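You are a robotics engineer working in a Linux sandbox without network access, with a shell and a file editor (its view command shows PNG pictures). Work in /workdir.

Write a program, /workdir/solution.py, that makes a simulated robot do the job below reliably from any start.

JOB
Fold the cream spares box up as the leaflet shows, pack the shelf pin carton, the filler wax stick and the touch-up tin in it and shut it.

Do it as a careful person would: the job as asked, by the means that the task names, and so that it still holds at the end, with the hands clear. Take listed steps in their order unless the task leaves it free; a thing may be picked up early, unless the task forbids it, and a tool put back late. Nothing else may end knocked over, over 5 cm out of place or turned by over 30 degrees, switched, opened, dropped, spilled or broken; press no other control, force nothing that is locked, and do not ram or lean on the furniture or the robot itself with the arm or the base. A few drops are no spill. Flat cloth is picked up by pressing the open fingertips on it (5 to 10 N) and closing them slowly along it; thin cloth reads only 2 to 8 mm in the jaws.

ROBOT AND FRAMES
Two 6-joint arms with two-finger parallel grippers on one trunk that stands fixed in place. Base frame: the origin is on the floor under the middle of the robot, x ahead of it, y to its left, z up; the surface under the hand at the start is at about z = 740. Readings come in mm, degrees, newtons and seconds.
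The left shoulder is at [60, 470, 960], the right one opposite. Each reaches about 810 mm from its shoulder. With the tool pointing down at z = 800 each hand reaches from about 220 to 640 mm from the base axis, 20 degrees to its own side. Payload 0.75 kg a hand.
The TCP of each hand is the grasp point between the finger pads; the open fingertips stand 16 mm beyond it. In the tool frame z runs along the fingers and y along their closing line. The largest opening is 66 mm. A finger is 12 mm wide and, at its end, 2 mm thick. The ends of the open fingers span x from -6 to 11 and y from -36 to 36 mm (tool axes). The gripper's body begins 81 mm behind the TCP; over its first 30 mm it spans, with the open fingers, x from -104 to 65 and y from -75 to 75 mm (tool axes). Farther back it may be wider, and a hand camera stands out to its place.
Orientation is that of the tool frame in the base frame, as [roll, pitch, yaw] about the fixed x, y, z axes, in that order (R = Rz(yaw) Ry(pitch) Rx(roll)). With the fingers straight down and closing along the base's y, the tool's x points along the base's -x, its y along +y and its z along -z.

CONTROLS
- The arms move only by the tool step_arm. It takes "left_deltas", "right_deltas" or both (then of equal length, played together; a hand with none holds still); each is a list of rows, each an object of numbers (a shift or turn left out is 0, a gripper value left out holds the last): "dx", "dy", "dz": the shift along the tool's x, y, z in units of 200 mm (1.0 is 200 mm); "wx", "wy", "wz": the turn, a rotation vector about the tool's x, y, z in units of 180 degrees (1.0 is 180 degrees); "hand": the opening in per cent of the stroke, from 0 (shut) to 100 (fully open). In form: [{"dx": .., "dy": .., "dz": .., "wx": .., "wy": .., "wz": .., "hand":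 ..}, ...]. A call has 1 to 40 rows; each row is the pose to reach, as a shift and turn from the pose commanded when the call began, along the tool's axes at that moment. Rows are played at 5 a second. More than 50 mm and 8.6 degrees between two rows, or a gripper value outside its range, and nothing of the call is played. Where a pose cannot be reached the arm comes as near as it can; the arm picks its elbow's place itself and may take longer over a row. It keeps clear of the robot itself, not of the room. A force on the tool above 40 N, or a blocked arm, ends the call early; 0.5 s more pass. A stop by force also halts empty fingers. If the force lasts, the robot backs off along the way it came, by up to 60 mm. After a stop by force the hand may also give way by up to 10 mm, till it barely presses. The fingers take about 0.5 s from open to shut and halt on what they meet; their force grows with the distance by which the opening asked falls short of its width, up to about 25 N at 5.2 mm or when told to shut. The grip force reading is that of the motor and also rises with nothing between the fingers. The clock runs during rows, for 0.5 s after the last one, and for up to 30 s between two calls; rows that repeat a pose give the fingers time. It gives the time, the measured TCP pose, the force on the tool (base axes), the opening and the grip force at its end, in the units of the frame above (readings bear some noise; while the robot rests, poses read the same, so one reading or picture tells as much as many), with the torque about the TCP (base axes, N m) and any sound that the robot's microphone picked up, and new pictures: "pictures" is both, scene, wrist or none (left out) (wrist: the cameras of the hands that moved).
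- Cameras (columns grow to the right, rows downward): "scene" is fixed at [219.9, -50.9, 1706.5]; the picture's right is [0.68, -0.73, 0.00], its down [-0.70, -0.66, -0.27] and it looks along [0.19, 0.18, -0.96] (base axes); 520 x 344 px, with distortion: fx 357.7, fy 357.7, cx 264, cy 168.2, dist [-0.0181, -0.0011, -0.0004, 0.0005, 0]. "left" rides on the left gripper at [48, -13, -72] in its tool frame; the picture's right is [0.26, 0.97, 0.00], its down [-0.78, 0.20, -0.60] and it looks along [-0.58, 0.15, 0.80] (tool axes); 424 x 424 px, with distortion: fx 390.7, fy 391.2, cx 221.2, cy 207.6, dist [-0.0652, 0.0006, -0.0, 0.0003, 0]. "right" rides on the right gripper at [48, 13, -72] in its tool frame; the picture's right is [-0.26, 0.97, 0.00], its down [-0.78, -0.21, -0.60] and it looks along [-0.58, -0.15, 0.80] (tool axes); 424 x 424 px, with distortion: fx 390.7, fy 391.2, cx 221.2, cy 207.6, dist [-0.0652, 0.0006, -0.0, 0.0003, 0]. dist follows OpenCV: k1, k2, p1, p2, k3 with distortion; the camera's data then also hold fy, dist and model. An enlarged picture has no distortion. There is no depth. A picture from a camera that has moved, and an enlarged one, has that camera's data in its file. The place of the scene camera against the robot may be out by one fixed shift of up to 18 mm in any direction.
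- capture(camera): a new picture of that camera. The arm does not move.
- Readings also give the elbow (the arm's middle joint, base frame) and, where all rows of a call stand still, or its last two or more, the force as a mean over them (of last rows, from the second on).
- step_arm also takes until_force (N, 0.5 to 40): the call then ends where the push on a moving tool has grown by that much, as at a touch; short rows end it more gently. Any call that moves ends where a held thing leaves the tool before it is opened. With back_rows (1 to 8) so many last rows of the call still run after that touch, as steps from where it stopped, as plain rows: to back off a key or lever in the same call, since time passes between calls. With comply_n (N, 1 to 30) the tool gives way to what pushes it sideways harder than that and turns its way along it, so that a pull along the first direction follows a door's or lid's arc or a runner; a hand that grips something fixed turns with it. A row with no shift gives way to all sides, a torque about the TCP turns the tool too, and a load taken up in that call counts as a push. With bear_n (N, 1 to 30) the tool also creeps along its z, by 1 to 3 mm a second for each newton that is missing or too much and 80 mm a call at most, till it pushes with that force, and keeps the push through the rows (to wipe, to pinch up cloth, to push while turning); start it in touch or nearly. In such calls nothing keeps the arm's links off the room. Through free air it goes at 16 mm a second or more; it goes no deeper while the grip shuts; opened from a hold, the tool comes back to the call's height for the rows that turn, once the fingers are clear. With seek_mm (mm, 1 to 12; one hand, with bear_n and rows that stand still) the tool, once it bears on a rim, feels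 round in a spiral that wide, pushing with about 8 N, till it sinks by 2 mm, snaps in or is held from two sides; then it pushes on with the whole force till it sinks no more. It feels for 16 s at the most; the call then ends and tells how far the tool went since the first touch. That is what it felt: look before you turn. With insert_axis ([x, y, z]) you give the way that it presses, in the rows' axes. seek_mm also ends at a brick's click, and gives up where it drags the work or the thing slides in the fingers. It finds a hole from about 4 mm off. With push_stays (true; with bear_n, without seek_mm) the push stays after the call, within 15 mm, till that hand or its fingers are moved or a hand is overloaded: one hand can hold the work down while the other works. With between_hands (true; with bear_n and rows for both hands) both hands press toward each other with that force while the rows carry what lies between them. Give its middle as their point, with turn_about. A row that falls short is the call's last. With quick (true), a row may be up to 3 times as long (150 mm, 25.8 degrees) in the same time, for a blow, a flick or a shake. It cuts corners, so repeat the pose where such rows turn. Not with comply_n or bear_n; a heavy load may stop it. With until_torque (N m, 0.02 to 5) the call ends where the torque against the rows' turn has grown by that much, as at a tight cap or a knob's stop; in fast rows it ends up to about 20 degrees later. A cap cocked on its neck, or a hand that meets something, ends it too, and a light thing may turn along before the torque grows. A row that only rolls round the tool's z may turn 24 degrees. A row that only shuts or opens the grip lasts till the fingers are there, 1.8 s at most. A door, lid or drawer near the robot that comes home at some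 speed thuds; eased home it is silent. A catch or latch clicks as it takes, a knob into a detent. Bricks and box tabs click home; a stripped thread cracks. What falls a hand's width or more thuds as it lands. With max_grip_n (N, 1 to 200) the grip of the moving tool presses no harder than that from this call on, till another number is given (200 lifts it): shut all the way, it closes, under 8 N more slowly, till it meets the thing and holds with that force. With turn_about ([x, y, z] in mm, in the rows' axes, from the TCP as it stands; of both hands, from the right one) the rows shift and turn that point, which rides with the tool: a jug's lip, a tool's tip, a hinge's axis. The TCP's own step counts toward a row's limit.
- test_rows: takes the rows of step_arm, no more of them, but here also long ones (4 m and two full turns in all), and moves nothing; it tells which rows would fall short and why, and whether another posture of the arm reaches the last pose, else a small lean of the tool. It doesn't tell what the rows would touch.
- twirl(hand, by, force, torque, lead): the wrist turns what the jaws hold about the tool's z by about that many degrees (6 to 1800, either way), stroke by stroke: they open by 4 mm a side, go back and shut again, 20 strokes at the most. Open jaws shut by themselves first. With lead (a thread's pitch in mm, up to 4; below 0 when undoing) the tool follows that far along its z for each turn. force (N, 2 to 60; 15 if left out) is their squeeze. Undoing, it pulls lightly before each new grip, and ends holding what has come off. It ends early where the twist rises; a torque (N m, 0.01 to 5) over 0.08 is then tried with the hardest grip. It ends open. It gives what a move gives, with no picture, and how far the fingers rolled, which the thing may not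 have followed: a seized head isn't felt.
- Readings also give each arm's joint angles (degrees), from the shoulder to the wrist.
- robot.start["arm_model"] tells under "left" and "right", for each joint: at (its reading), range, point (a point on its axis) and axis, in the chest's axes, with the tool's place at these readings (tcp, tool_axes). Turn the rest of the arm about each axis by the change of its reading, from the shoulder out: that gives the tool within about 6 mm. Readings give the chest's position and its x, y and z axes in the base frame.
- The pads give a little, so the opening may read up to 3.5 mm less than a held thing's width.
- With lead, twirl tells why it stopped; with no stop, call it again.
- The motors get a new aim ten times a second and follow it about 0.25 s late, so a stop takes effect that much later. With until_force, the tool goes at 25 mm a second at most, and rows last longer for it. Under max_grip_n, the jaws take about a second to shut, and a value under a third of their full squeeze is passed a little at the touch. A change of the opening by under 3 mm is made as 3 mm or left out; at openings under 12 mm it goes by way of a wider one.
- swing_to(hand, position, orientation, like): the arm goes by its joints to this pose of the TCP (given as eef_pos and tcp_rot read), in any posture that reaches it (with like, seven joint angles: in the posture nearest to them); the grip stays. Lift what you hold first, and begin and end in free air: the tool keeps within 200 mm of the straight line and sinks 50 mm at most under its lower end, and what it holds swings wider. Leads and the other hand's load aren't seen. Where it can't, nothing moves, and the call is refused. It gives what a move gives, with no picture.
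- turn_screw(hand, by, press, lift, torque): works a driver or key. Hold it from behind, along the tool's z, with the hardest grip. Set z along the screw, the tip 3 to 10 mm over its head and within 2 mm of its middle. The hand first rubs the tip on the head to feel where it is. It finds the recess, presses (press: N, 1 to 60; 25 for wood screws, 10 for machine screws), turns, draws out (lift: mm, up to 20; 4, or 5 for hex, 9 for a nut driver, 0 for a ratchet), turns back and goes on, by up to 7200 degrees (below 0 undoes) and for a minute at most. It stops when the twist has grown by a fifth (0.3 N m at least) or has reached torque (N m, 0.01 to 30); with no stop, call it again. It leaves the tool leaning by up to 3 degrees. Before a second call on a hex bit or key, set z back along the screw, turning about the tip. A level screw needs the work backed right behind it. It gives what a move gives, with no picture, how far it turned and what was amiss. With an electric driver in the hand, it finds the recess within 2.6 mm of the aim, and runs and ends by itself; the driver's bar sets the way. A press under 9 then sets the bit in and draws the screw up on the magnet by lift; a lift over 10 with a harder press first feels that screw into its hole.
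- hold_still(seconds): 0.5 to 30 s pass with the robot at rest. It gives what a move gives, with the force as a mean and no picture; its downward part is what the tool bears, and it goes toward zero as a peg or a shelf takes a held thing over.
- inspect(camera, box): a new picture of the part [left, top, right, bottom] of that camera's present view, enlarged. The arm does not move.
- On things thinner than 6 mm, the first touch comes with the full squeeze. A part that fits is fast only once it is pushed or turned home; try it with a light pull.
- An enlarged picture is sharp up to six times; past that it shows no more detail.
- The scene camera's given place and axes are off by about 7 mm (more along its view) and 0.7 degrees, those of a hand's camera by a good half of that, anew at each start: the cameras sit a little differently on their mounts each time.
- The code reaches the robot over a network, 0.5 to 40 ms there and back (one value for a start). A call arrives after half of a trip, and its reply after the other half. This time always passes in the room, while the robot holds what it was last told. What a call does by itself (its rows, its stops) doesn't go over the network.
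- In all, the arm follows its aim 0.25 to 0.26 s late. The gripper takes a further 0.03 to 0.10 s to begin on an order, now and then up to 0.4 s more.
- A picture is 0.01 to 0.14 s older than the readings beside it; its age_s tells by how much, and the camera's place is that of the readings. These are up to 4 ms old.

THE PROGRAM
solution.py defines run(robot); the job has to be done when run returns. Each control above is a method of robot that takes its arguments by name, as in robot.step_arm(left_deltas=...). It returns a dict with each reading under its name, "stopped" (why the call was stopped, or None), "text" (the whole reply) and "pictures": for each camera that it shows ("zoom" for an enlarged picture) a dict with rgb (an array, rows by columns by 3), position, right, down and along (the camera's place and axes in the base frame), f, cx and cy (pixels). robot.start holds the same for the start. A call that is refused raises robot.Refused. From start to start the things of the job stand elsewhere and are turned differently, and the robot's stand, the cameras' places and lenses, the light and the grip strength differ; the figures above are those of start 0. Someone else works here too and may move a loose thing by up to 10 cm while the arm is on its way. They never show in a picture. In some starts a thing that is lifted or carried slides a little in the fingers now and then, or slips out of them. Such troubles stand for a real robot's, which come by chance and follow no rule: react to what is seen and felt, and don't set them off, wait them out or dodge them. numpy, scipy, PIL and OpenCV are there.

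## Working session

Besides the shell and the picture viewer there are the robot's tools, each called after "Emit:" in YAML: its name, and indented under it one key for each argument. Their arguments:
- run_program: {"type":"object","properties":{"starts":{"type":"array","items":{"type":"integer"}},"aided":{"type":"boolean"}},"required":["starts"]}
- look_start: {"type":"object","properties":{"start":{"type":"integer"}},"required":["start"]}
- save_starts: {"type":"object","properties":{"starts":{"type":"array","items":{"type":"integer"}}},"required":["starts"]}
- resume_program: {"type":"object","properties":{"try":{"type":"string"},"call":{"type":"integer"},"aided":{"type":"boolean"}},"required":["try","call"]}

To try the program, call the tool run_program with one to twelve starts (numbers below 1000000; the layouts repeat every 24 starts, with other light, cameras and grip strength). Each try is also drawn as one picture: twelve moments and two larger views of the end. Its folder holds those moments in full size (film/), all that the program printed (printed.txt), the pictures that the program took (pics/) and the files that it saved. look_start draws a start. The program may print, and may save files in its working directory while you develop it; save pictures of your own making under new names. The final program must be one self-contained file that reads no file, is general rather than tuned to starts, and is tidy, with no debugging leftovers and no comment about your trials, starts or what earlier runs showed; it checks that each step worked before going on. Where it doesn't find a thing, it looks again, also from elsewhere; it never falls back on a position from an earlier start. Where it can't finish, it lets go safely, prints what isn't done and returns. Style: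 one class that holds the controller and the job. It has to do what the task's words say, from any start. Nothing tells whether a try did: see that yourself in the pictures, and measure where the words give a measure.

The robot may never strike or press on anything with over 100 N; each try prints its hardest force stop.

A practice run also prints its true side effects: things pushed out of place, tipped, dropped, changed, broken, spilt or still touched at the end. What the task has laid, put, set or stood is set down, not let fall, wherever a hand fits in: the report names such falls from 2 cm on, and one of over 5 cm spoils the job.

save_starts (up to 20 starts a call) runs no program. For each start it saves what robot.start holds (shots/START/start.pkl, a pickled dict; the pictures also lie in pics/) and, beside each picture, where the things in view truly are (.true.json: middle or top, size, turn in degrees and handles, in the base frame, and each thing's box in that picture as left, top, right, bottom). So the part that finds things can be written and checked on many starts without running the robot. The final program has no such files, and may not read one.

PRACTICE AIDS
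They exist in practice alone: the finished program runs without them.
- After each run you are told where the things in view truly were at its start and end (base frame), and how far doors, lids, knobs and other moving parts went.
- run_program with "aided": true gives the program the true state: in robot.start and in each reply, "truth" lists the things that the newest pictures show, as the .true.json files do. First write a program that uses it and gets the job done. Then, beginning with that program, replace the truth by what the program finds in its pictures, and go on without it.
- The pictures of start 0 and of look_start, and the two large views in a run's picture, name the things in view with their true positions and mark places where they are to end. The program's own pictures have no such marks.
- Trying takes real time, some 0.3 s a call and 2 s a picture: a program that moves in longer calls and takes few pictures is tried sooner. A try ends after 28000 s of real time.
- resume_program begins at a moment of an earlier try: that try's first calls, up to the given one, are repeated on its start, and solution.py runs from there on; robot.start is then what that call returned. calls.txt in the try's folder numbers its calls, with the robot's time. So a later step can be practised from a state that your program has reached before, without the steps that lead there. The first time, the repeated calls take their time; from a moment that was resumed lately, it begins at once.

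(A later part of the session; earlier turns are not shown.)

```bash
cd /workdir && ls dev dev/parts && cat dev/final.sh dev/build.sh dev/res_side.py dev/res_old.py
```

```text
dev:
__pycache__
build.sh
cl.py
clear.py
data.py
dry.py
ed.py
final.sh
final_060.py
g.sh
harness.py
job.py
l.sh
lib.py
mont.py
mv.py
old
opt.py
parts
peek.py
res_old.py
res_side.py
show.py
starts.py
stub.py
t_cal.py
t_cal2.py
t_fit.py
t_m.py
t_plan.py
t_smoke.py
t_survey.py
t_things.py
t_things2.py
tabs.py
v1.py
v2.py
v3.py
v4.py
v5.py
v6.py

dev/parts:
1_arm.py
2_box.py
3_pictures.py
4_control.py
5_sight.py
6_things.py
7_fold.py
8_run.py
#!/bin/bash
cd /workdir/dev && ./build.sh && python3 - <<'PY'
import re
s=open('job.py').read()
s=re.sub(r'\n\n    def log\(self, \*a\):  # DEV\n.*# DEV\n.*# DEV\n','\n',s)
s=''.join(l for l in s.splitlines(True) if '# DEV' not in l)
open('../solution.py','w').write(s)
PY
cd /workdir && python3 -c "import solution" && wc -l solution.py
#!/bin/bash
cd /workdir/dev && cat parts/[1-8]_*.py > job.py && python3 -c "import job"
import sys; sys.path.insert(0,'/workdir/dev')
from harness import *
class H(Harness):
    stop_after=15; tries=1
    def move(s,h,*w,grip=None,push=None,**k):
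        if len(w)>6 and where(1) in('roll_side','pinch_side'):
            for i in range(0,len(w),3): super().move(h,*w[i:i+3],grip=grip[i:i+3] if np.ndim(grip) else grip,push=None if push is None else push[i:i+3],**k)
        else: super().move(h,*w,grip=grip,push=push,**k)
    def prep(s):
        s.call('capture',camera='scene'); s.box=s.true_box(); s.angles.update(s.known); s.pressed={'left'}; s.step=14; s.clicks=0
        for h in SIDE:
            s.grip[h]=0. if s.opening(h)<12 else s.opening(h)
            if h=='left' and s.tip(h)[2,3]<10: s.push[h]=-18*Z; s.goal[h]=s.tcp(h)@TIP; s.aim[h]=next(s.aims(h,[(s.goal[h],s.push[h],0)]))[0]
            else: s.take_aim(h,s.tcp(h)@TIP)
    def go(s):
        s.prep(); z=s.tip('right')[2,3]
        if z>150: s.angles.update(TRAY); return s.work()
        if z>50: s.roll_side('right')
        s.pinch_side('right'); s.seat_side('right')
def run(robot):
    h=H(robot); h.main(h.go)
import sys; sys.path.insert(0,'/workdir/dev')
from harness import *
import final_060
K=99
class H(Harness):
    def locate(s,*a): pass
    def travel(s,h,t): s.goal[h]=s.box@t; s.push[h]=np.zeros(3); s.grip[h]=0.
    def play(s,paths,**k):
        p=paths['right']
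        if len(p)<15:
            s.aim['right'],s.drag['right']=list(s.aims('right',p))[-1]; s.goal['right'],s.push['right'],s.grip['right']=p[-1]
        else:
            s.log([round(r[2]) for r in p]); super().play({'right':p[:K]})
    def go(s):
        s.box=s.gauge@pose((354,6.3,740),turn(Z,-91.8)); final_060.BoxPacker.roll_side(s,'right'); s.known={}; s.call('capture',camera='scene'); s.log({SHORT[k]:round(v,1) for k,v in s.known.items()})
def run(robot):
    h=H(robot); h.main(h.go)
```

```bash
cd /workdir && cat dev/parts/7_fold.py
```

```text
    # ---- moving the box
    def is_square(self, x, slack=6.0):
        self.locate()
        gap = inv(self.box) @ square(x)
        return norm(gap[:2, 3]) < slack and abs(rotvec(gap[:3, :3])[2]) < slack / 3

    def drag_blank(self):
        """Slides the flat blank under both hands till it lies square before the robot."""
        gap, tips, paths = inv(self.box) @ square(FLAT_X), {}, {}
        gap[2, 3] = 0
        for hand, g in SIDE.items():
            self.press(hand, vec(g * 112, 84, CARD), gap[:3, :3] @ lean(hand, 10, 60), 12)
            tips[hand] = self.at(hand)
        count = int(max(norm(apply(gap, tip[:3, 3]) - tip[:3, 3]) for tip in tips.values()) / 12) + 2
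        for hand, tip in tips.items():
            way = [pose(apply(blend(np.eye(4), gap, s), tip[:3, 3]), tip[:3, :3]) for s in np.linspace(0, 1, count)]
            pull = 5 * unit(way[-1][:3, 3] - way[-2][:3, 3])
            paths[hand] = self.line(hand, *way, way[-1], push=pull - 12 * Z)
        self.play(paths)
        self.play({hand: self.line(hand, self.at(hand), pose(15 * Z) @ self.at(hand), push=0 * Z) for hand in SIDE})
        self.box = self.box @ gap

    def carry_box(self, hand, frame):
        """Slides the box to this frame by what the hand pinches."""
        gap = inv(self.box) @ frame
        gap[2, 3] = 0
        self.move(hand, gap @ self.at(hand), speed=80)
        self.box = self.box @ gap

    def ear_grip(self, wall, lag):
        ear = panel_pose("right back ear", {"back wall": wall, "right back ear": 90})
        return pose(apply(ear, (36, 27, 0)), turn(X, wall - lag) @ axes(-Z, -Y))

    def take_back_ear(self, lag):
        tip = self.ear_grip(self.angles["back wall"], lag)
        self.hover("right", tip, 100)
        self.move("right", pose(30 * Z) @ tip, grip=36)
        self.move("right", tip, speed=60)
        self.pinch("right", "right back ear")
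        self.angles["right back ear"] = 90

    def carry_by_ear(self, x):
        self.take_back_ear(self.angles["back wall"] - 4)
        self.carry_box("right", square(x))
        self.shift("right", grip=30)

    @contextmanager
    def holding_front_wall(self, hand, force=12.0):
        """The inner finger stays close to the wall, and the gripper's body clear of the lid."""
        tip = pose((15 * SIDE[hand], -54, 11), lean(hand, 90, 90, 90))
        way = [pose(step) @ tip for step in ((0, -45, 62), (0, -25, 62), (0, -25, 5))]
        self.hover(hand, way[0], way[0][2, 3])
        self.move(hand, *way[1:], grip=66, speed=100)
        try:
            self.move(hand, pose(-12 * Y) @ tip, tip, grip=[34, 10], speed=40)
            self.pinch(hand, "front wall")
            self.shift(hand, push=-force * Z)
            self.locate()
            yield
        finally:
            self.shift(hand, push=0 * Z)
            self.shift(hand, grip=20)
            self.move(hand, way[2], grip=[66], speed=30)
            self.move(hand, way[1], way[0], speed=100)

    def carry_tray(self, hand="right", frame=square(TRAY_X)):
        with self.holding_front_wall(hand, 0):
            self.carry_box(hand, frame)

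    # ---- creasing
    def slope(self, name):
        return np.degrees(np.arccos(np.clip(panel_pose(name, self.angles)[2, 2], -1, 1)))

    def is_bent(self, name, least):
        self.locate(name)
        return self.angles[name] > least

    def pry(self, hand, name, edge, rotation, top, force):
        """Raises a flat flap by friction on its edge; edge(angle) is the frame of that edge, x outward."""
        points = finger_points(22) @ rotation.T
        points = points[points[:, 2] < points[:, 2].min() + 1]
        ahead = points @ edge(0)[:3, 0]
        contact = points[ahead < ahead.min() + 0.3].mean(0)
        contact[2] = points[:, 2].min() + CARD / 2

        def place(angle, out, up=0.0):
            return pose(apply(edge(angle), (out, 0, 0)) - contact + up * Z, rotation)

        def push(angle, share=1.0):
            return edge(angle)[:3, :3] @ vec(-force, 0, share * crease_force(name, angle, panel_length(name)))

        self.move(hand, place(0, 10, 25), place(0, 8, 7), grip=22)
        self.move(hand, place(0, 5, 1), place(0, 3), speed=15)
        sink = np.clip(self.tip(hand)[2, 3] - place(0, 3)[2, 3], -0.5, 2.5)
        self.move(hand, place(0, -1.5, -sink), speed=12)
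        holder = OTHER[hand]
        hold = self.push[holder] @ self.box[:3, :3]
        self.play({hand: self.line(hand, self.at(hand), push=push(0) - 1.5 * Z),
                   holder: self.line(holder, self.at(holder), push=hold - 0.45 * push(0))})
        angles = np.r_[1.5, 3, 4.5, 6, np.linspace(8, top, int(top / 6) + 1)]
        self.move(hand, *[place(a, -1.5) for a in angles], push=list(map(push, angles)))
        self.wait(6)
        angles = top * np.linspace(1, 0.45, 5)
        self.move(hand, *[place(a, -1.5) for a in angles], push=[push(a, 2 * a / top - 1) for a in angles])
        self.play({hand: self.line(hand, place(angles[-1], 0), place(angles[-1], 10), push=0 * Z, speed=40),
                   holder: self.line(holder, self.at(holder), push=hold)})

    def raise_flap(self, hand, name, edge, rotation, tops, force):
        self.hover(hand, pose(edge(0)[:3, 3], rotation), 80)
        self.locate()
        for top in tops * 3 if self.slope(name) < 15 else []:
            self.pry(hand, name, edge, rotation, top, force)
            self.locate(name)
            if self.slope(name) > 8:
                return
        if self.slope(name) <= 8:
            raise Failed(f"the {name} would not lift")

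    def sweep(self, hand, name, edge, rotation, start, top, overlap=10, effort=1.0):
        """Folds a raised flap on to top with the shut fingertips, holds it there and lets it spring back."""
        lever = (panel_length(name) - overlap + 1) / effort

        def place(angle, out=0.0):
            tip = touch(edge(angle) @ pose(out * X), rotation(angle), overlap)
            tip[2, 3] = max(tip[2, 3], standing(3.5 * Z, rotation(angle))[2, 3])
            return tip

        def force(angle, share=1.0):
            return edge(angle)[:3, :3] @ vec(-3 if angle < 50 else 0, 0, crease_force(name, angle, lever)) * share

        self.move(hand, place(start - 6, 18), grip=0)
        self.move(hand, place(start - 6), place(start), speed=50)
        angles = np.linspace(start, top, int((top - start) / 9) + 2)
        self.move(hand, *map(place, angles), push=[force(a) for a in angles])
        self.wait(8)
        angles = np.linspace(top, 0.45 * top, int(top / 20) + 1)
        self.move(hand, *map(place, angles), push=[force(a, max(2 * a / top - 1.3, 0)) for a in angles])

    def crease_back_ear(self, hand):
        name, holder = hand + " back ear", OTHER[hand]
        edge = rim(name, 25 * SIDE[hand])
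        self.press(holder, vec(30 * SIDE[holder], 80, CARD), lean(holder, 55, 60))
        self.raise_flap(hand, name, edge, lean(hand, 0, 76, -90), [45], 11)
        self.sweep(hand, name, edge, lambda a: lean(hand, 0, 60, -90), self.angles[name], 170)

    def lift_back_wall(self, top, lag):
        """Stands the back wall up by its right ear, and keeps hold of it."""
        self.take_back_ear(lag)
        self.move("right", *[self.ear_grip(a, lag) for a in np.linspace(self.angles["back wall"], top, 12)], push=-9 * Z)
        self.angles["back wall"] = top

    def crease_back_wall(self):
        """The wrist cannot turn the whole way with one grip, so it takes two."""
        self.press("left", vec(-45, 10, CARD), lean("left", 45, 60))
        for top in (72, 87):
            self.locate("back wall")
            self.lift_back_wall(top, top - 41)
            self.wait(8)
            self.move("right", *[self.ear_grip(a, top - 41) for a in top * np.linspace(0.9, 0.55, 5)], push=0 * Z)
            self.shift("right", grip=30)
            self.shift("right", 45 * Z)
            self.angles["back wall"] = 0.52 * top

    def crease_front_wall(self):
        edge = rim("front wall", -65)
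        self.press("right", vec(-48, 0, CARD), lean("right", -20, 52, -28), 22)
        self.raise_flap("left", "front wall", edge, point(90, 73, 90), [11, 50], 12)
        self.unpress("right")
        self.press("right", vec(-20, 22, CARD), lean("right", -16, 67, -48), 22, 30)
        self.locate()
        first, last = pose(rotation=point(90, 72, 90)), pose(rotation=turn(Y, -45) @ point(90, 93, 89))
        self.sweep("left", "front wall", edge, lambda a: blend(first, last, np.interp(a, (40, 120), (0, 1)))[:3, :3],
                   self.angles["front wall"], 146)
        self.angles.update({hand + " front ear": -11 for hand in SIDE})

    def crease_front_ear(self, hand):
        name, holder = hand + " front ear", OTHER[hand]
        edge, start = rim(name, -20 * SIDE[hand], {"front wall": 86}), self.angles[name] - 9

        def rotation(angle):
            return turn(np.cross(edge(angle)[:3, 2], Z), 22) @ lean(hand, 45, 90)

        self.press(holder, vec(125 * SIDE[holder], 0, CARD), lean(holder, 10, 55))
        self.locate()
        self.hover(hand, touch(edge(start - 7), rotation(start)), 90)
        self.sweep(hand, name, edge, rotation, start, 158)
        edge, upright = rim("front wall", 60 * SIDE[hand]), turn(X, 20) @ lean(hand, 45, 90)
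        self.hover(hand, touch(edge(65), upright), 80)
        self.move(hand, touch(edge(65), upright), touch(edge(90), upright), speed=50, push=[0 * Y, 2 * Y])
        self.move(hand, touch(edge(75), upright), push=0 * Y)

    # ---- the sides
    def crease_side(self, hand):
        name, holder = hand + " inner wall", OTHER[hand]

        def edge(outer, rolled):
            return pose(-5 * Y) @ panel_pose(name, side_angles(hand, outer, rolled)) @ pose(panel_length(name) * X)

        self.press(holder, vec(32 * SIDE[holder], -6, CARD), lean(holder, 30, 71, 75))
        if self.slope(name) < 55:
            self.raise_flap(hand, name, lambda a: edge(0, a), lean(hand, 0, 78, -90), [45], 11)
            self.sweep(hand, name, lambda a: edge(np.clip(a - 30, 0, 90), a - np.clip(a - 30, 0, 90)),
                       lambda a: lean(hand, 0, np.interp(a, (40, 100), (55, 42)), -90), self.slope(name), 135, 20, 0.4)
            self.shift(hand, 30 * SIDE[hand] * X)

    def roll_side(self, hand):
        """One fingertip rolls the inner wall over the ears while the other backs the outer wall.

        It strokes toward the wall's edge, so that the bend does not all go into the inner crease.
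        A side that has been rolled before and has sprung back is first stood up again as a whole.
        """
        name, g = hand + " inner wall", SIDE[hand]

        def row(angle):
            outer = min(angle - 30, 90)
            wall = panel_pose(name, side_angles(hand, outer, angle - outer))
            rotation = turn(X, 10) @ lean(hand, 0, np.interp(angle, (190, 240), (78, 90)), 90)
            contact = apply(wall, (np.interp(angle, (120, 240), (35, 45)), 0, -CARD / 2)) - 9 * Y
            opening = np.interp(angle, (170, 200), (54, 94.7 - g * contact[0]))
            push = vec(np.interp(angle, (120, 165), (0, 1.5)), 0, np.interp(angle, (80, 150), (0, 2.5)))
            return pose(contact, rotation) @ pose(opening / 2 * np.sign(g * rotation[0, 1]) * Y), opening, wall[:3, :3] @ push

        self.locate(hand + " outer wall", name)
        sprung = self.angles[hand + " wall top"] + self.angles[name] > 70
        tips, grips, pushes = zip(*map(row, np.r_[192:241:3] if sprung else np.r_[70:150:8, 150:241:3]))
        foot = pose((93.3 * g, 0, CARD / 2))
        way = ([foot @ pose(rotation=turn(Y, g * angle)) @ inv(foot) @ tips[0] for angle in range(54, -1, -6)] if sprung
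               else [pose(out * g * X) @ tips[0] for out in (35, 35, 15, 0)])
        self.hover(hand, way[0], way[0][2, 3] + 40 * sprung)
        self.move(hand, *way, grip=grips[0])
        self.move(hand, *tips, grip=grips, push=pushes)
        self.angles.update({crease: angle for crease, angle in TRAY.items() if not crease.startswith(OTHER[hand])})

    def pinch_side(self, hand):
        """Pinches the double wall near its foot and rocks the fingers, which draws the tabs down into their slots."""
        def straddle(opening, rock=-4.0):
            return pose((SIDE[hand] * (94.7 - max(opening, 10) / 2), -5, 9), turn(X, 10) @ lean(hand, 0, 90 + rock, 90))

        self.move(hand, straddle(34), grip=[34], push=0 * Z, speed=40)
        for _ in range(4):
            self.move(hand, straddle(24), straddle(14), straddle(0), grip=[24, 14, 0])
            self.wait(0.5)
            if not 6.5 < self.opening(hand) < 11:
                raise Failed(f"the {hand} wall did not close round its ears")
            self.shift(hand, push=-14 * Z)
            self.move(hand, *[straddle(0, rock) for rock in np.linspace(-2.5, 5, 6)])
            self.shift(hand, push=0 * Z)
            self.shift(hand, grip=24)
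            if self.clicks >= 2:
                return

    def seat_side(self, hand):
        """Presses on the wall's top, at other places too unless both tabs have clicked into the base."""
        for v in (-22, -10, -32):
            self.press(hand, vec(SIDE[hand] * 88, v, 64.5), turn(X, 10) @ lean(hand, 15, 90), 22, 85)
            self.unpress(hand)
            if self.clicks >= 2:
                self.pressed.add(hand)
                return

    def is_locked(self, hand):
        self.locate(hand + " outer wall")
        if self.angles[hand + " outer wall"] < 80:
            self.clicks = 0
            self.pressed.discard(hand)
        return hand in self.pressed

    def fold_side(self, hand):
        self.crease_side(hand)
        if hand == "left":
            self.unpress("right")
            self.lift_back_wall(88, 54)
        self.roll_side(hand)
        self.pinch_side(hand)
        self.seat_side(hand)
        if hand == "left":
            self.shift("right", push=0 * Z)
            self.shift("right", grip=16)

    # ---- the lid
    def crease_tuck(self):
        def grip(angle, out=0.0):
            flap = panel_pose("tuck flap", {**TRAY, "tuck flap": angle})
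            return flap @ pose((29, 54 + out, 0), turn(Z, -15) @ axes(-Y, X))

        start = self.angles["tuck flap"]
        with self.holding_front_wall("right"):
            self.hover("left", grip(start, 100), grip(start)[2, 3])
            self.move("left", grip(start, 40), grip(start), grip=60, speed=80)
            self.pinch("left", "tuck flap")
            self.move("left", *map(grip, np.linspace(start, 112, 17)))
            self.wait(8)
            self.move("left", *map(grip, np.linspace(112, 64, 8)))
            self.move("left", grip(64), grip(64), grip(64, 100), grip=25)

    def crease_wing(self, hand):
        """One fingertip folds the wing over while the other backs the lid."""
        name, rotation = hand + " lid wing", lean(hand, 0, 28)

        def row(angle):
            wing = panel_pose(name, {**TRAY, name: angle})
            u, v, _ = apply(wing, (43, 0, -CARD / 2))
            opening = np.clip(56.5 - v + np.interp(angle, (75, 110), (18, 0)), 0, 62)
            return (pose((u, v + opening / 2, 114), rotation), opening,
                    wing[:3, 2] * np.interp(angle, (0, 15, 85, 115), (0, 4, 4, 0)))

        with self.holding_front_wall(OTHER[hand]):
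            tips, grips, pushes = zip(*map(row, np.linspace(0, 153, 18)))
            self.hover(hand, pose((50 * SIDE[hand], 25, 0)) @ tips[0], 114)
            self.move(hand, self.at(hand), self.at(hand), pose(25 * Y) @ tips[0], grip=grips[0])
            self.move(hand, *tips, grip=grips, push=pushes)
            self.wait(8)
            self.move(hand, *tips[:7:-1], grip=grips[:7:-1])
            self.shift(hand, 70 * SIDE[hand] * X)

    def lower_lid(self):
        """The open fingers straddle the lid's front edge and bend the tuck flap in while they lower the lid."""
        tips, grips, pushes, start = [], [], [], np.clip(self.angles["lid"], 0, 44)
        for lid, tuck in [(start, a) for a in range(55, 105, 8)] + [(a, 114) for a in np.linspace(start + 4, 76, 19)]:
            angles = {**TRAY, "lid": lid, "tuck flap": tuck}
            top, flap = panel_pose("lid", angles), panel_pose("tuck flap", angles)
            rotation = point(90, np.interp(lid, (0, 48, 76), (72, 86, 58)), 90)
            across = rotation[:, 1] * np.sign(rotation[1, 1])
            contact = apply(flap, (32, 20, -CARD / 2))
            span = (apply(top, (0, 0, -CARD / 2)) - contact) @ top[:3, 2] / (across @ top[:3, 2])
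            grips.append(span + np.interp(lid - start, (0, 12), (10, 0)))
            tips.append(pose(contact + grips[-1] / 2 * across, rotation))
            pushes.append(np.interp(tuck, (60, 110), (0, 4)) * flap[:3, 2]
                          + np.interp(lid - start, (0, 20), (0, 5)) * top[:3, 2])
        self.press("right", vec(89, 0, 64), lean("right", 0, 12), 20, 85, 50)
        self.locate()
        self.hover("left", tips[0], tips[0][2, 3] + 25)
        self.move("left", *tips, grip=grips, push=pushes)
        heel = contact + grips[-1] * across
        way = [pose(heel - s * 8 * Z, point(90, 58 + 32 * s, 90)) for s in np.linspace(0, 1, 5)[1:]]
        self.move("left", *[t @ pose(-grips[-1] / 2 * across @ rotation) for t in way], push=-6 * Z)
        self.shift("left", 40 * Z, push=0 * Z)
        self.withdraw("left")
        self.angles.update({"lid": 80, "tuck flap": 95})

    def is_tucked_in(self, least=60):
        flaps = "tuck flap", "left lid wing", "right lid wing"
        self.locate("lid", *flaps)
        return self.angles["lid"] > least and self.angles[flaps[0]] > 75 and all(self.angles[name] > 45 for name in flaps)

    def press_lid(self):
        self.press("left", vec(-20, -35, 61), point(90, 80, 90), 12)
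        self.wait(10)
        if self.tip("left")[2, 3] > 66:
            raise Failed("the lid did not go down")
        self.pressed.add("lid")

    def is_shut(self):
        return self.is_tucked_in(84) and "lid" in self.pressed
```

```bash
cd /workdir && cat dev/parts/8_run.py && cat dev/harness.py
```

```text
    # ---- the job
    def steps(self):
        """Each step's name, what does it and what tells that it is done."""
        def crease(name, least, action, *arguments):
            return "fold the " + name, partial(action, *arguments), partial(self.is_bent, name, least)

        def slide(x):
            return "slide the box into reach", partial(self.carry_by_ear, x), partial(self.is_square, x, 9)

        straighten = "straighten the box", self.carry_tray, partial(self.is_square, TRAY_X, 14)
        return [("find the blank", self.survey, self.is_surveyed),
                *[("move aside the " + n, partial(self.set_aside, n), partial(self.is_clear, n)) for n in THINGS],
                ("lay the blank square", self.drag_blank, partial(self.is_square, FLAT_X)),
                *[crease(hand + " back ear", 78, self.crease_back_ear, hand) for hand in SIDE],
                crease("back wall", 40, self.crease_back_wall),
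                slide(FRONT_X),
                crease("front wall", 76, self.crease_front_wall),
                *[crease(hand + " front ear", 78, self.crease_front_ear, hand) for hand in SIDE],
                slide(TRAY_X),
                *[(f"lock the {h} side", partial(self.fold_side, h), partial(self.is_locked, h)) for h in SIDE],
                straighten,
                *[("pack the " + n, partial(self.pack, n), partial(self.is_packed, n)) for n in THINGS],
                straighten,
                crease("tuck flap", 48, self.crease_tuck),
                *[crease(hand + " lid wing", 80, self.crease_wing, hand) for hand in SIDE],
                straighten,
                ("tuck the lid in", self.lower_lid, self.is_tucked_in),
                ("press the lid shut", self.press_lid, self.is_shut)]

    def attempt(self, name, action, done):
        for _ in range(5):
            try:
                if done():
                    return
                action()
                self.rest()
            except (Failed, self.robot.Refused) as trouble:
                print(f"Trouble while trying to {name}: {trouble}")
                self.let_go()
        if not done():
            raise Failed("could not " + name)

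    def work(self):
        steps = self.steps()
        try:
            while steps:
                self.attempt(*steps[0])
                steps.pop(0)
        except (Failed, self.robot.Refused) as trouble:
            self.let_go()
            print(f"Stopped: {trouble}. Not done: {'; '.join(step[0] for step in steps)}.")
        else:
            print("The box is folded, packed and shut.")


def run(robot):
    BoxPacker(robot).work()
"""Dev only: logging, records, checkpoints, truth-based sight."""
import pickle, time, os, glob, traceback, sys
from lib import true_box
from job import *
SHORT={'back wall':'BW','front wall':'FW','left back ear':'LBE','left front ear':'LFE','right back ear':'RBE','right front ear':'RFE','left inner wall':'LI','right inner wall':'RI','left wall top':'LT','right wall top':'RT','left outer wall':'LO','right outer wall':'RO','lid':'LID','tuck flap':'TUCK','left lid wing':'LW','right lid wing':'RW'}
def where(n=3): return '/'.join([f.name for f in traceback.extract_stack() if f.filename.endswith('job.py') and f.name not in('work','attempt','move','shift','play','call','look','__enter__','__exit__','<listcomp>')][-n:])
class Harness(BoxPacker):
    stop_after=None; tries=9
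    def __init__(s,robot):
        s._f=open('log.txt','w'); s._t0=time.time(); s._rec=[]; s._moves=[]; s.n=0; s._truth=None; s.known={}; s.items={}; s.step=0; s.raw_box=None
        st=int(os.getcwd().split('_start')[-1].split('_')[0]); st=st if os.path.exists(f'/workdir/shots/{st}/start.pkl') else st%24
        if len(robot.start.get('pictures') or {})<3: robot.start['pictures']=pickle.load(open(f"/workdir/shots/{st}/start.pkl",'rb'))['pictures']
        super().__init__(robot); s.note(robot.start); s.resumed=None
        if robot.start.get('clock',0)>0:
            key=s._key(robot.start); fs=sorted(glob.glob(f'/workdir/runs/*/ck_*_{key}.pkl'))
            if not fs:
                st=os.getcwd().split('_start')[-1].split('_')[0]
                fs=sorted(glob.glob(f'/workdir/runs/*_start{st}/ck_*.pkl'),key=lambda f:(-round(abs(float(f.split('_')[-2])-robot.start['clock']),0),f))
            s.__dict__.update(pickle.load(open(fs[-1],'rb'))); s.resumed=fs[-1]; s.log('resumed',fs[-1],key)
    def _key(s,r): return f"{r['clock']:.1f}_{round(r['left_eef_pos'][0])}"
    def log(s,*a):
        np.set_printoptions(precision=1,suppress=True,linewidth=250)
        print(f"[{s.n} {s.readings.get('clock',0):.0f}s]",*[round(float(x),2) if isinstance(x,(float,np.floating)) else x for x in a],file=s._f,flush=True)
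    def note(s,r):
        t=r.get('truth')
        if not t: return
        s._truth=t; s.known.update({x['name'][17:]:x['now'] for x in t if 'now' in x}); s.items.update({x['name']:x for x in t if x['name'] in THINGS})
        b=[x for x in t if x['name']=='cream spares box']
        if b: s.raw_box=true_box(t,all(abs(a)<2 for a in s.known.values())); s.btilt=b[0]['tilt']
    def true_box(s): return s.gauge@s.raw_box
    def true_thing(s,n): x=s.items[n]; return s.gauge@pose((*x['centre'][:2],x['foot_top_z'][0]),turn(Z,x['yaw']))
    def call(s,control,**k):
        try: r=super().call(control,**k)
        except s.robot.Refused as e: s.n+=1; s.log('! REFUSED',control,where(),e); raise
        s.n+=1; s.note(r)
        if r.get('stopped'): s.log('! STOPPED',where(),r['stopped'])
        ex=[l for l in r['text'].split('\n') if not l.startswith(('left_','right_','chest','clock','taken','stops so far')) and 'times; it has' not in l and 'joints allow' not in l and (r.get('stopped') or '##') not in l]
        if ex: s.log('! text:',where(),ex)
        for c,p in (r.get('pictures') or {}).items():
            s._rec.append(dict(n=s.n,cam=k.get('camera',c),pic=p,known=dict(s.known),items=dict(s.items),raw_box=s.raw_box,gauge=getattr(s,'gauge',None),angles=dict(s.angles),things=dict(s.things),read={a:b for a,b in s.readings.items() if a not in('pictures','text','truth','arm_model')},box=s.box.copy(),offset=dict(s.offset),tilt=dict(s.tilt),tint=dict(s.tint),mount=dict(s.mount),scene_fix=s.scene_fix.copy(),tag=getattr(s,'tag',None),where=where(),step=s.step))
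        return r
    def play(s,paths,**k):
        a0=dict(s.known); b0=s.raw_box; start={h:(s.goal[h],0,s.grip[h]) for h in SIDE}
        try: return super().play(paths,**k)
        finally:
            s._moves.append(dict(n=s.n,where=where(),box=s.box.copy(),paths={h:[start[h]]+list(paths.get(h,[])) for h in SIDE},a0=a0,a1=dict(s.known)))
            o=[]
            for h in paths:
                T=s.tip(h); o+=[h[0],T[:3,3],'e',T[:3,3]-s.at(h)[:3,3],'F',(s.box[:3,:3].T@s.readings[h+'_force']).round().astype(int),'w',s.opening(h)]
            o+=[f'{SHORT[k]}={v:.0f}' for k,v in s.known.items() if abs(v-a0.get(k,0))>1.2]
            if b0 is not None:
                D=inv(b0)@s.raw_box
                if norm(D[:2,3])>1.5 or abs(D[1,0])>.012 or s.btilt>1: o+=['BOXMOVE',D[:2,3],rotvec(D[:3,:3])[2],'tilt',s.btilt]
            s.log(' .',where(),*o)
    def attempt(s,name,action,done):
        count=[0]
        def act():
            count[0]+=1
            if count[0]>s.tries: raise KeyError('dev: too many tries')
            s.log('DO',name,count[0])
            try: action()
            except Exception as e: s.log('! FAIL',repr(e)[:200],[f'{x.name}:{x.lineno}' for x in traceback.extract_tb(e.__traceback__)][1:]); raise
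        a0=dict(s.known); super().attempt(name,act,done); s.step+=1
        if count[0]:
            s.checkpoint(); s.log('DONE',s.step,name,'x',count[0],*[f'{SHORT[k]}={v:.0f}' for k,v in s.known.items() if abs(v-a0.get(k,0))>1.5],'box',s.box[:2,3],rotvec(s.box[:3,:3])[2])
    def checkpoint(s):
        r=s.call('hold_still',seconds=0.5)
        pickle.dump({k:v for k,v in s.__dict__.items() if not k.startswith('_') and k not in('robot','readings')},open(f'ck_{s.n}_s{s.step}_{s._key(r)}.pkl','wb'))
    def survey(s):
        super().survey()
        if s.raw_box is not None: s.gauge=s.box@inv(s.raw_box); s.log('gauge',apply(s.gauge,s.raw_box[:3,3])-s.raw_box[:3,3],rotvec(s.gauge[:3,:3]))
    def locate(s,*names): s.tag=('locate',s.n,names); super().locate(*names); s.tag=None
    def spot_thing(s,name,*a):
        s.tag=('spot',s.n,name); r=super().spot_thing(name,*a); s.tag=None; return r
    def fitted(s,views,box,a,names,misfit):
        if s.raw_box is None: D=inv(s.box)@box; return s.log('  V',where(2),f'mis={misfit:.3f}','moved',D[:2,3],rotvec(D[:3,:3])[2],*[f"{SHORT[n]}={a[n]:.0f}" for n in a if n in names or abs(a[n]-s.angles[n])>2])
        D=inv(s.true_box())@box; e=np.r_[D[:2,3],rotvec(D[:3,:3])[2]]; K=s.known
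        bad=[n for n in a if abs(a[n]-K[n])>(7 if n in names or n in('lid','front wall','back wall') else 22)]
        s.log('? V' if bad or abs(e[:2]).max()>2.5 or abs(e[2])>1 or misfit>.025 else '  V',where(2),f'mis={misfit:.3f}',e,*[f"{SHORT[n]}={a[n]:.0f}/{K[n]:.0f}" for n in a if n in names or n in bad])
    def matched(s,name,camera,place,score):
        if name not in s.items: return s.log('  T',name,camera,score,place[:2,3])
        D=inv(s.true_thing(name))@place; e=np.r_[D[:2,3],0 if is_round(name) else (rotvec(D[:3,:3])[2]+90)%180-90]; hit=score>(.1 if camera=='box' else .25)
        s.log('? T' if hit and abs(e).max()>6 or not hit and (camera!='box' or abs(e).max()<50) else '  T',name,camera,score,e)
    def steps(s): return super().steps()[s.step:s.stop_after]
    def main(s,f=None):
        try: (f or s.work)()
        except Exception as e: s.log('! CRASH',traceback.format_exc(limit=-2))
        [pickle.dump(s._rec[i:i+25],open(f'rec{i//25:03}.pkl','wb')) for i in range(0,len(s._rec),25)]; pickle.dump(s._moves,open('moves.pkl','wb')); s.log('END step',s.step,'real time',time.time()-s._t0,'cpu',time.process_time())
```

```bash
cd /workdir && cat dev/parts/4_control.py
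```

```text
class Failed(Exception):
    """A step of the job did not work."""


class BoxPacker:
    def __init__(self, robot):
        self.robot = robot
        self.readings = robot.start
        self.aim = {hand: self.read_tcp(hand) for hand in SIDE}
        self.offset = {hand: np.zeros(6) for hand in SIDE}
        self.tilt = {hand: np.eye(4) for hand in SIDE}
        self.goal = {hand: self.aim[hand] @ TIP for hand in SIDE}
        self.drag = {hand: np.zeros(6) for hand in SIDE}
        self.push = {hand: np.zeros(3) for hand in SIDE}
        self.grip = {hand: 66.0 for hand in SIDE}
        self.mount = {hand: inv(self.aim[hand]) @ camera_pose(robot.start["pictures"][hand]) for hand in SIDE}
        self.tint = {}
        self.scene_fix = np.eye(4)
        self.far = np.inf
        self.box = square(FLAT_X)
        self.angles = dict.fromkeys(list(PANELS)[1:], 0.0)
        self.things = {}
        self.load = {hand: 0.0 for hand in SIDE}
        self.clicks = 0
        self.pressed = set()

    def log(self, *a):  # DEV
        pass  # DEV
    fitted = matched = log  # DEV

    # ---- readings
    def call(self, control, **arguments):
        reply = getattr(self.robot, control)(**arguments)
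        if "left_eef_pos" in reply:
            self.readings = reply
        self.clicks += reply["text"].count("click")
        return reply

    def read_tcp(self, hand):
        rotation = Rotation.from_euler("xyz", self.readings[hand + "_tcp_rot"], degrees=True)
        return pose(self.readings[hand + "_eef_pos"], rotation.as_matrix())

    def joints(self, hand):
        return solve(hand, self.read_tcp(hand), np.delete(self.readings[hand + "_joint angles"], 2))

    def tcp(self, hand):
        return self.tilt[hand] @ forward(hand, self.joints(hand) + self.offset[hand])

    def joints_for(self, hand, tip, near=None):
        return solve(hand, inv(self.tilt[hand]) @ tip @ inv(TIP), near)

    def tip(self, hand):
        """Where the fingertips truly are, in the box's frame."""
        return inv(self.box) @ self.tcp(hand) @ TIP

    def opening(self, hand):
        return self.readings[hand + "_gripper_width"]

    def look(self, camera, points=None):
        """A new picture; given points in the base frame, it is enlarged to just hold them."""
        if points is None:
            self.wait(0.5)
            return self.call("capture", camera=camera)["pictures"][camera]
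        whole = self.robot.start["pictures"][camera]
        pixels, size = project(whole, self.scene_fix @ camera_pose(whole), points), vec(*whole["rgb"].shape[1::-1])
        window = np.r_[np.clip(pixels.min(0) - 12, 0, size - 60), np.clip(pixels.max(0) + 12, 60, size)]
        return self.call("inspect", camera=camera, box=window.astype(int).tolist())["pictures"]["zoom"]

    def view(self, camera, points=None):
        """A balanced picture with its camera's true place; only the scene camera zooms in on the points."""
        if camera in SIDE:
            picture, tcp = self.look(camera), self.tcp(camera)
            fingers = np.split(apply(tcp @ TIP, finger_points(self.opening(camera), (0, 65))), 2)
            return balanced(picture, tcp @ self.mount[camera], self.tint[camera], fingers)
        picture = self.look(camera, points)
        return balanced(picture, self.scene_fix @ camera_pose(picture), self.tint[camera])

    # ---- motion
    def swing(self, hand, tip):
        """By the joints to a fingertip pose in the base frame."""
        joints = self.joints_for(hand, tip)
        aim = forward(hand, joints - self.offset[hand] - SAG * weight_torque(hand, joints))
        self.call("swing_to", hand=hand, position=aim[:3, 3].tolist(), like=np.insert(joints, 2, 0).tolist(),
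                  orientation=Rotation.from_matrix(aim[:3, :3]).as_euler("xyz", degrees=True).tolist())
        self.aim[hand], self.goal[hand], self.drag[hand] = aim, tip, np.zeros(6)

    def aims(self, hand, path):
        """For each row of a path, the TCP pose to command so that the soft joints end up there."""
        joints = self.joints_for(hand, self.goal[hand], self.joints(hand) + self.offset[hand])
        drag = self.drag[hand]
        for tip, push, _ in path:
            before, joints = joints, self.joints_for(hand, tip, joints)
            weight = weight_torque(hand, joints)
            stiction = STICTION + LOAD_STICTION * abs(weight)
            drag = np.clip(drag + 4 * (joints - before), -stiction, stiction)
            _, points, joint_axes = linkage(hand, joints)
            load = (joint_axes * np.cross(tip[:3, 3] - points, push / 1000)).sum(1)
            yield forward(hand, joints - self.offset[hand] - SAG * weight + drag + SOFTNESS * load), drag

    def play(self, paths, **options):
        """Plays rows of (fingertip pose, push, opening) in the base frame."""
        count, first = max(len(path) for path in paths.values()), 0
        while first < count:
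            parts = {hand: [path[min(i, len(path) - 1)] for i in range(first, min(first + 40, count))]
                     for hand, path in paths.items()}
            aims = {hand: list(self.aims(hand, part)) for hand, part in parts.items()}
            reply = self.call("step_arm", **options, **{
                hand + "_deltas": [delta(inv(self.aim[hand]) @ aim, row[2]) for (aim, _), row in zip(aims[hand], part)]
                for hand, part in parts.items()})
            stop = reply["stopped"] or ("a pose was out of reach" if "out of reach" in reply["text"] else "")
            stop_row = re.search(r"row (\d+)", stop)
            played = int(stop_row[1]) if stop_row else min(40, count - first)
            for hand, part in parts.items():
                self.goal[hand], self.push[hand], self.grip[hand] = part[played - 1]
                self.aim[hand], self.drag[hand] = aims[hand][played - 1]
            slipped = any(self.opening(hand) < self.load[hand] - 8 for hand in paths)
            if slipped or stop and "left the tool" not in stop:
                for hand in SIDE:
                    self.take_aim(hand, self.tcp(hand) @ TIP)
                raise Failed("the thing slipped out of the fingers" if slipped else stop)
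            if stop:
                holds = {hand: [(self.goal[hand], self.push[hand], self.grip[hand])] for hand in SIDE}
                for hand in SIDE:
                    self.take_aim(hand, self.goal[hand])
                self.play(holds)
            first += played

    def take_aim(self, hand, tip):
        """After a stop the commanded pose is unknown; a swing on the spot sets it anew."""
        self.aim[hand], self.goal[hand], self.push[hand] = self.read_tcp(hand), tip, np.zeros(3)
        with suppress(self.robot.Refused):
            self.swing(hand, tip)

    def line(self, hand, *waypoints, speed=150.0, grip=None, push=None):
        """Rows through waypoints in the box's frame; grip and push hold one value for all or one for each."""
        rows = [(self.goal[hand], self.push[hand], self.grip[hand] if grip is None or np.ndim(grip) else grip)]
        pushes = np.broadcast_to(rows[0][1] if push is None else np.array(push) @ self.box[:3, :3].T, (len(waypoints), 3))
        grips = np.broadcast_to(rows[0][2] if grip is None else grip, len(waypoints))
        for waypoint, force, opening in zip(waypoints, pushes, grips):
            (a, pushed, opened), b = rows[-1], self.box @ waypoint
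            count = max(5 * norm(b[:3, 3] - a[:3, 3]) / speed, norm(rotvec(a[:3, :3].T @ b[:3, :3])) / 7,
                        norm(force - pushed) / 2.5, 1)
            for share in np.linspace(0, 1, int(np.ceil(count - 1e-6)) + 1)[1:]:
                rows.append((blend(a, b, share), pushed + share * (force - pushed), opened + share * (opening - opened)))
        return rows[1:]

    def move(self, hand, *waypoints, speed=150.0, grip=None, push=None, **options):
        return self.play({hand: self.line(hand, *waypoints, speed=speed, grip=grip, push=push)}, **options)

    def at(self, hand):
        return inv(self.box) @ self.goal[hand]

    def shift(self, hand, step=(0, 0, 0), **options):
        return self.move(hand, pose(step) @ self.at(hand), **options)

    def wait(self, seconds):
        self.call("hold_still", seconds=seconds)

    def travel(self, hand, tip):
        """The fingertips go straight to a pose while the wrist turns the way its joints allow."""
        start, end = self.goal[hand], self.box @ tip
        a, b = solve(hand, start @ inv(TIP)), solve(hand, end @ inv(TIP))
        way = [pose(start[:3, 3] + s * (end - start)[:3, 3], forward(hand, a + s * (b - a))[:3, :3])
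               for s in np.linspace(0, 1, int(norm(b[3:] - a[3:]) / 20) + 3)[1:]]
        self.move(hand, *[inv(self.box) @ t for t in way], speed=220)

    def gate(self, hand, tip):
        """The pose moved out to this hand's side, where the wrist can turn clear of the box."""
        return pose(SIDE[hand] * max(GATE - SIDE[hand] * tip[0, 3], 0) * X) @ tip

    def hover(self, hand, tip, height=110):
        """Goes to a place above this pose; from rest it comes in sideways, already turned."""
        above, now = pose((*tip[:2, 3], height), tip[:3, :3]), self.at(hand)
        if SIDE[hand] * now[0, 3] > GATE and now[2, 3] > 150:
            self.swing(hand, self.box @ pose(max(100 - height, 0) * Z) @ self.gate(hand, above))
            self.move(hand, above, speed=220)
            return
        if now[2, 3] < height - 5:
            self.shift(hand, (height - now[2, 3]) * Z)
        self.travel(hand, above)

    def park(self, hand):
        """Takes a raised hand out of the scene camera's way."""
        self.swing(hand, pose((330, -450 * SIDE[hand], 990), axes(-Z, -X)))

    def withdraw(self, hand, height=100):
        """Rises, leaves sideways and rests where the hand's camera watches the box."""
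        watch = square(TRAY_X) @ pose((320 * SIDE[hand], 20, 230), lean(hand, 0, 72))
        if np.allclose(self.goal[hand], watch):
            return
        now = self.at(hand)
        above = pose(max(height - now[2, 3], 0) * Z) @ now
        self.move(hand, now, above, self.gate(hand, above), push=0 * Z)
        self.swing(hand, watch)
        if self.grip[hand] < 66:
            self.shift(hand, grip=66)

    def outer_first(self):
        return sorted(SIDE, key=lambda hand: -SIDE[hand] * self.at(hand)[0, 3])

    def rest(self):
        for hand in self.outer_first():
            self.withdraw(hand)

    def let_go(self):
        for hand in self.outer_first():
            try:
                self.shift(hand, push=0 * Z)
                if self.opening(hand) > 0.5:
                    self.shift(hand, grip=min(max(self.opening(hand) + 8, 18), 66), max_grip_n=200)
                self.withdraw(hand, 125)
            except (Failed, self.robot.Refused) as trouble:
                print(f"The {hand} hand could not withdraw: {trouble}")

    def press(self, hand, place, rotation, force=18.0, height=110, opening=0):
        """Holds the card down with the fingertips."""
        tip = standing(place, rotation)
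        self.hover(hand, tip, height)
        self.move(hand, self.at(hand), self.at(hand), pose(10 * Z) @ tip, grip=opening)
        for push in (8, force):
            self.move(hand, tip, tip, speed=20, push=[self.push[hand], -push * Z])
            if not -6 < self.tip(hand)[2, 3] - tip[2, 3] < 8 + force - push:
                raise Failed("the fingertips did not meet the card where it was seen")

    def pinch(self, hand, name):
        self.shift(hand, grip=0, max_grip_n=200)
        if not 0.5 < self.opening(hand) < 8:
            raise Failed(f"the fingers missed the {name}")

    def unpress(self, hand):
        self.move(hand, self.at(hand), pose(10 * Z) @ self.at(hand), push=0 * Z, speed=40)
```

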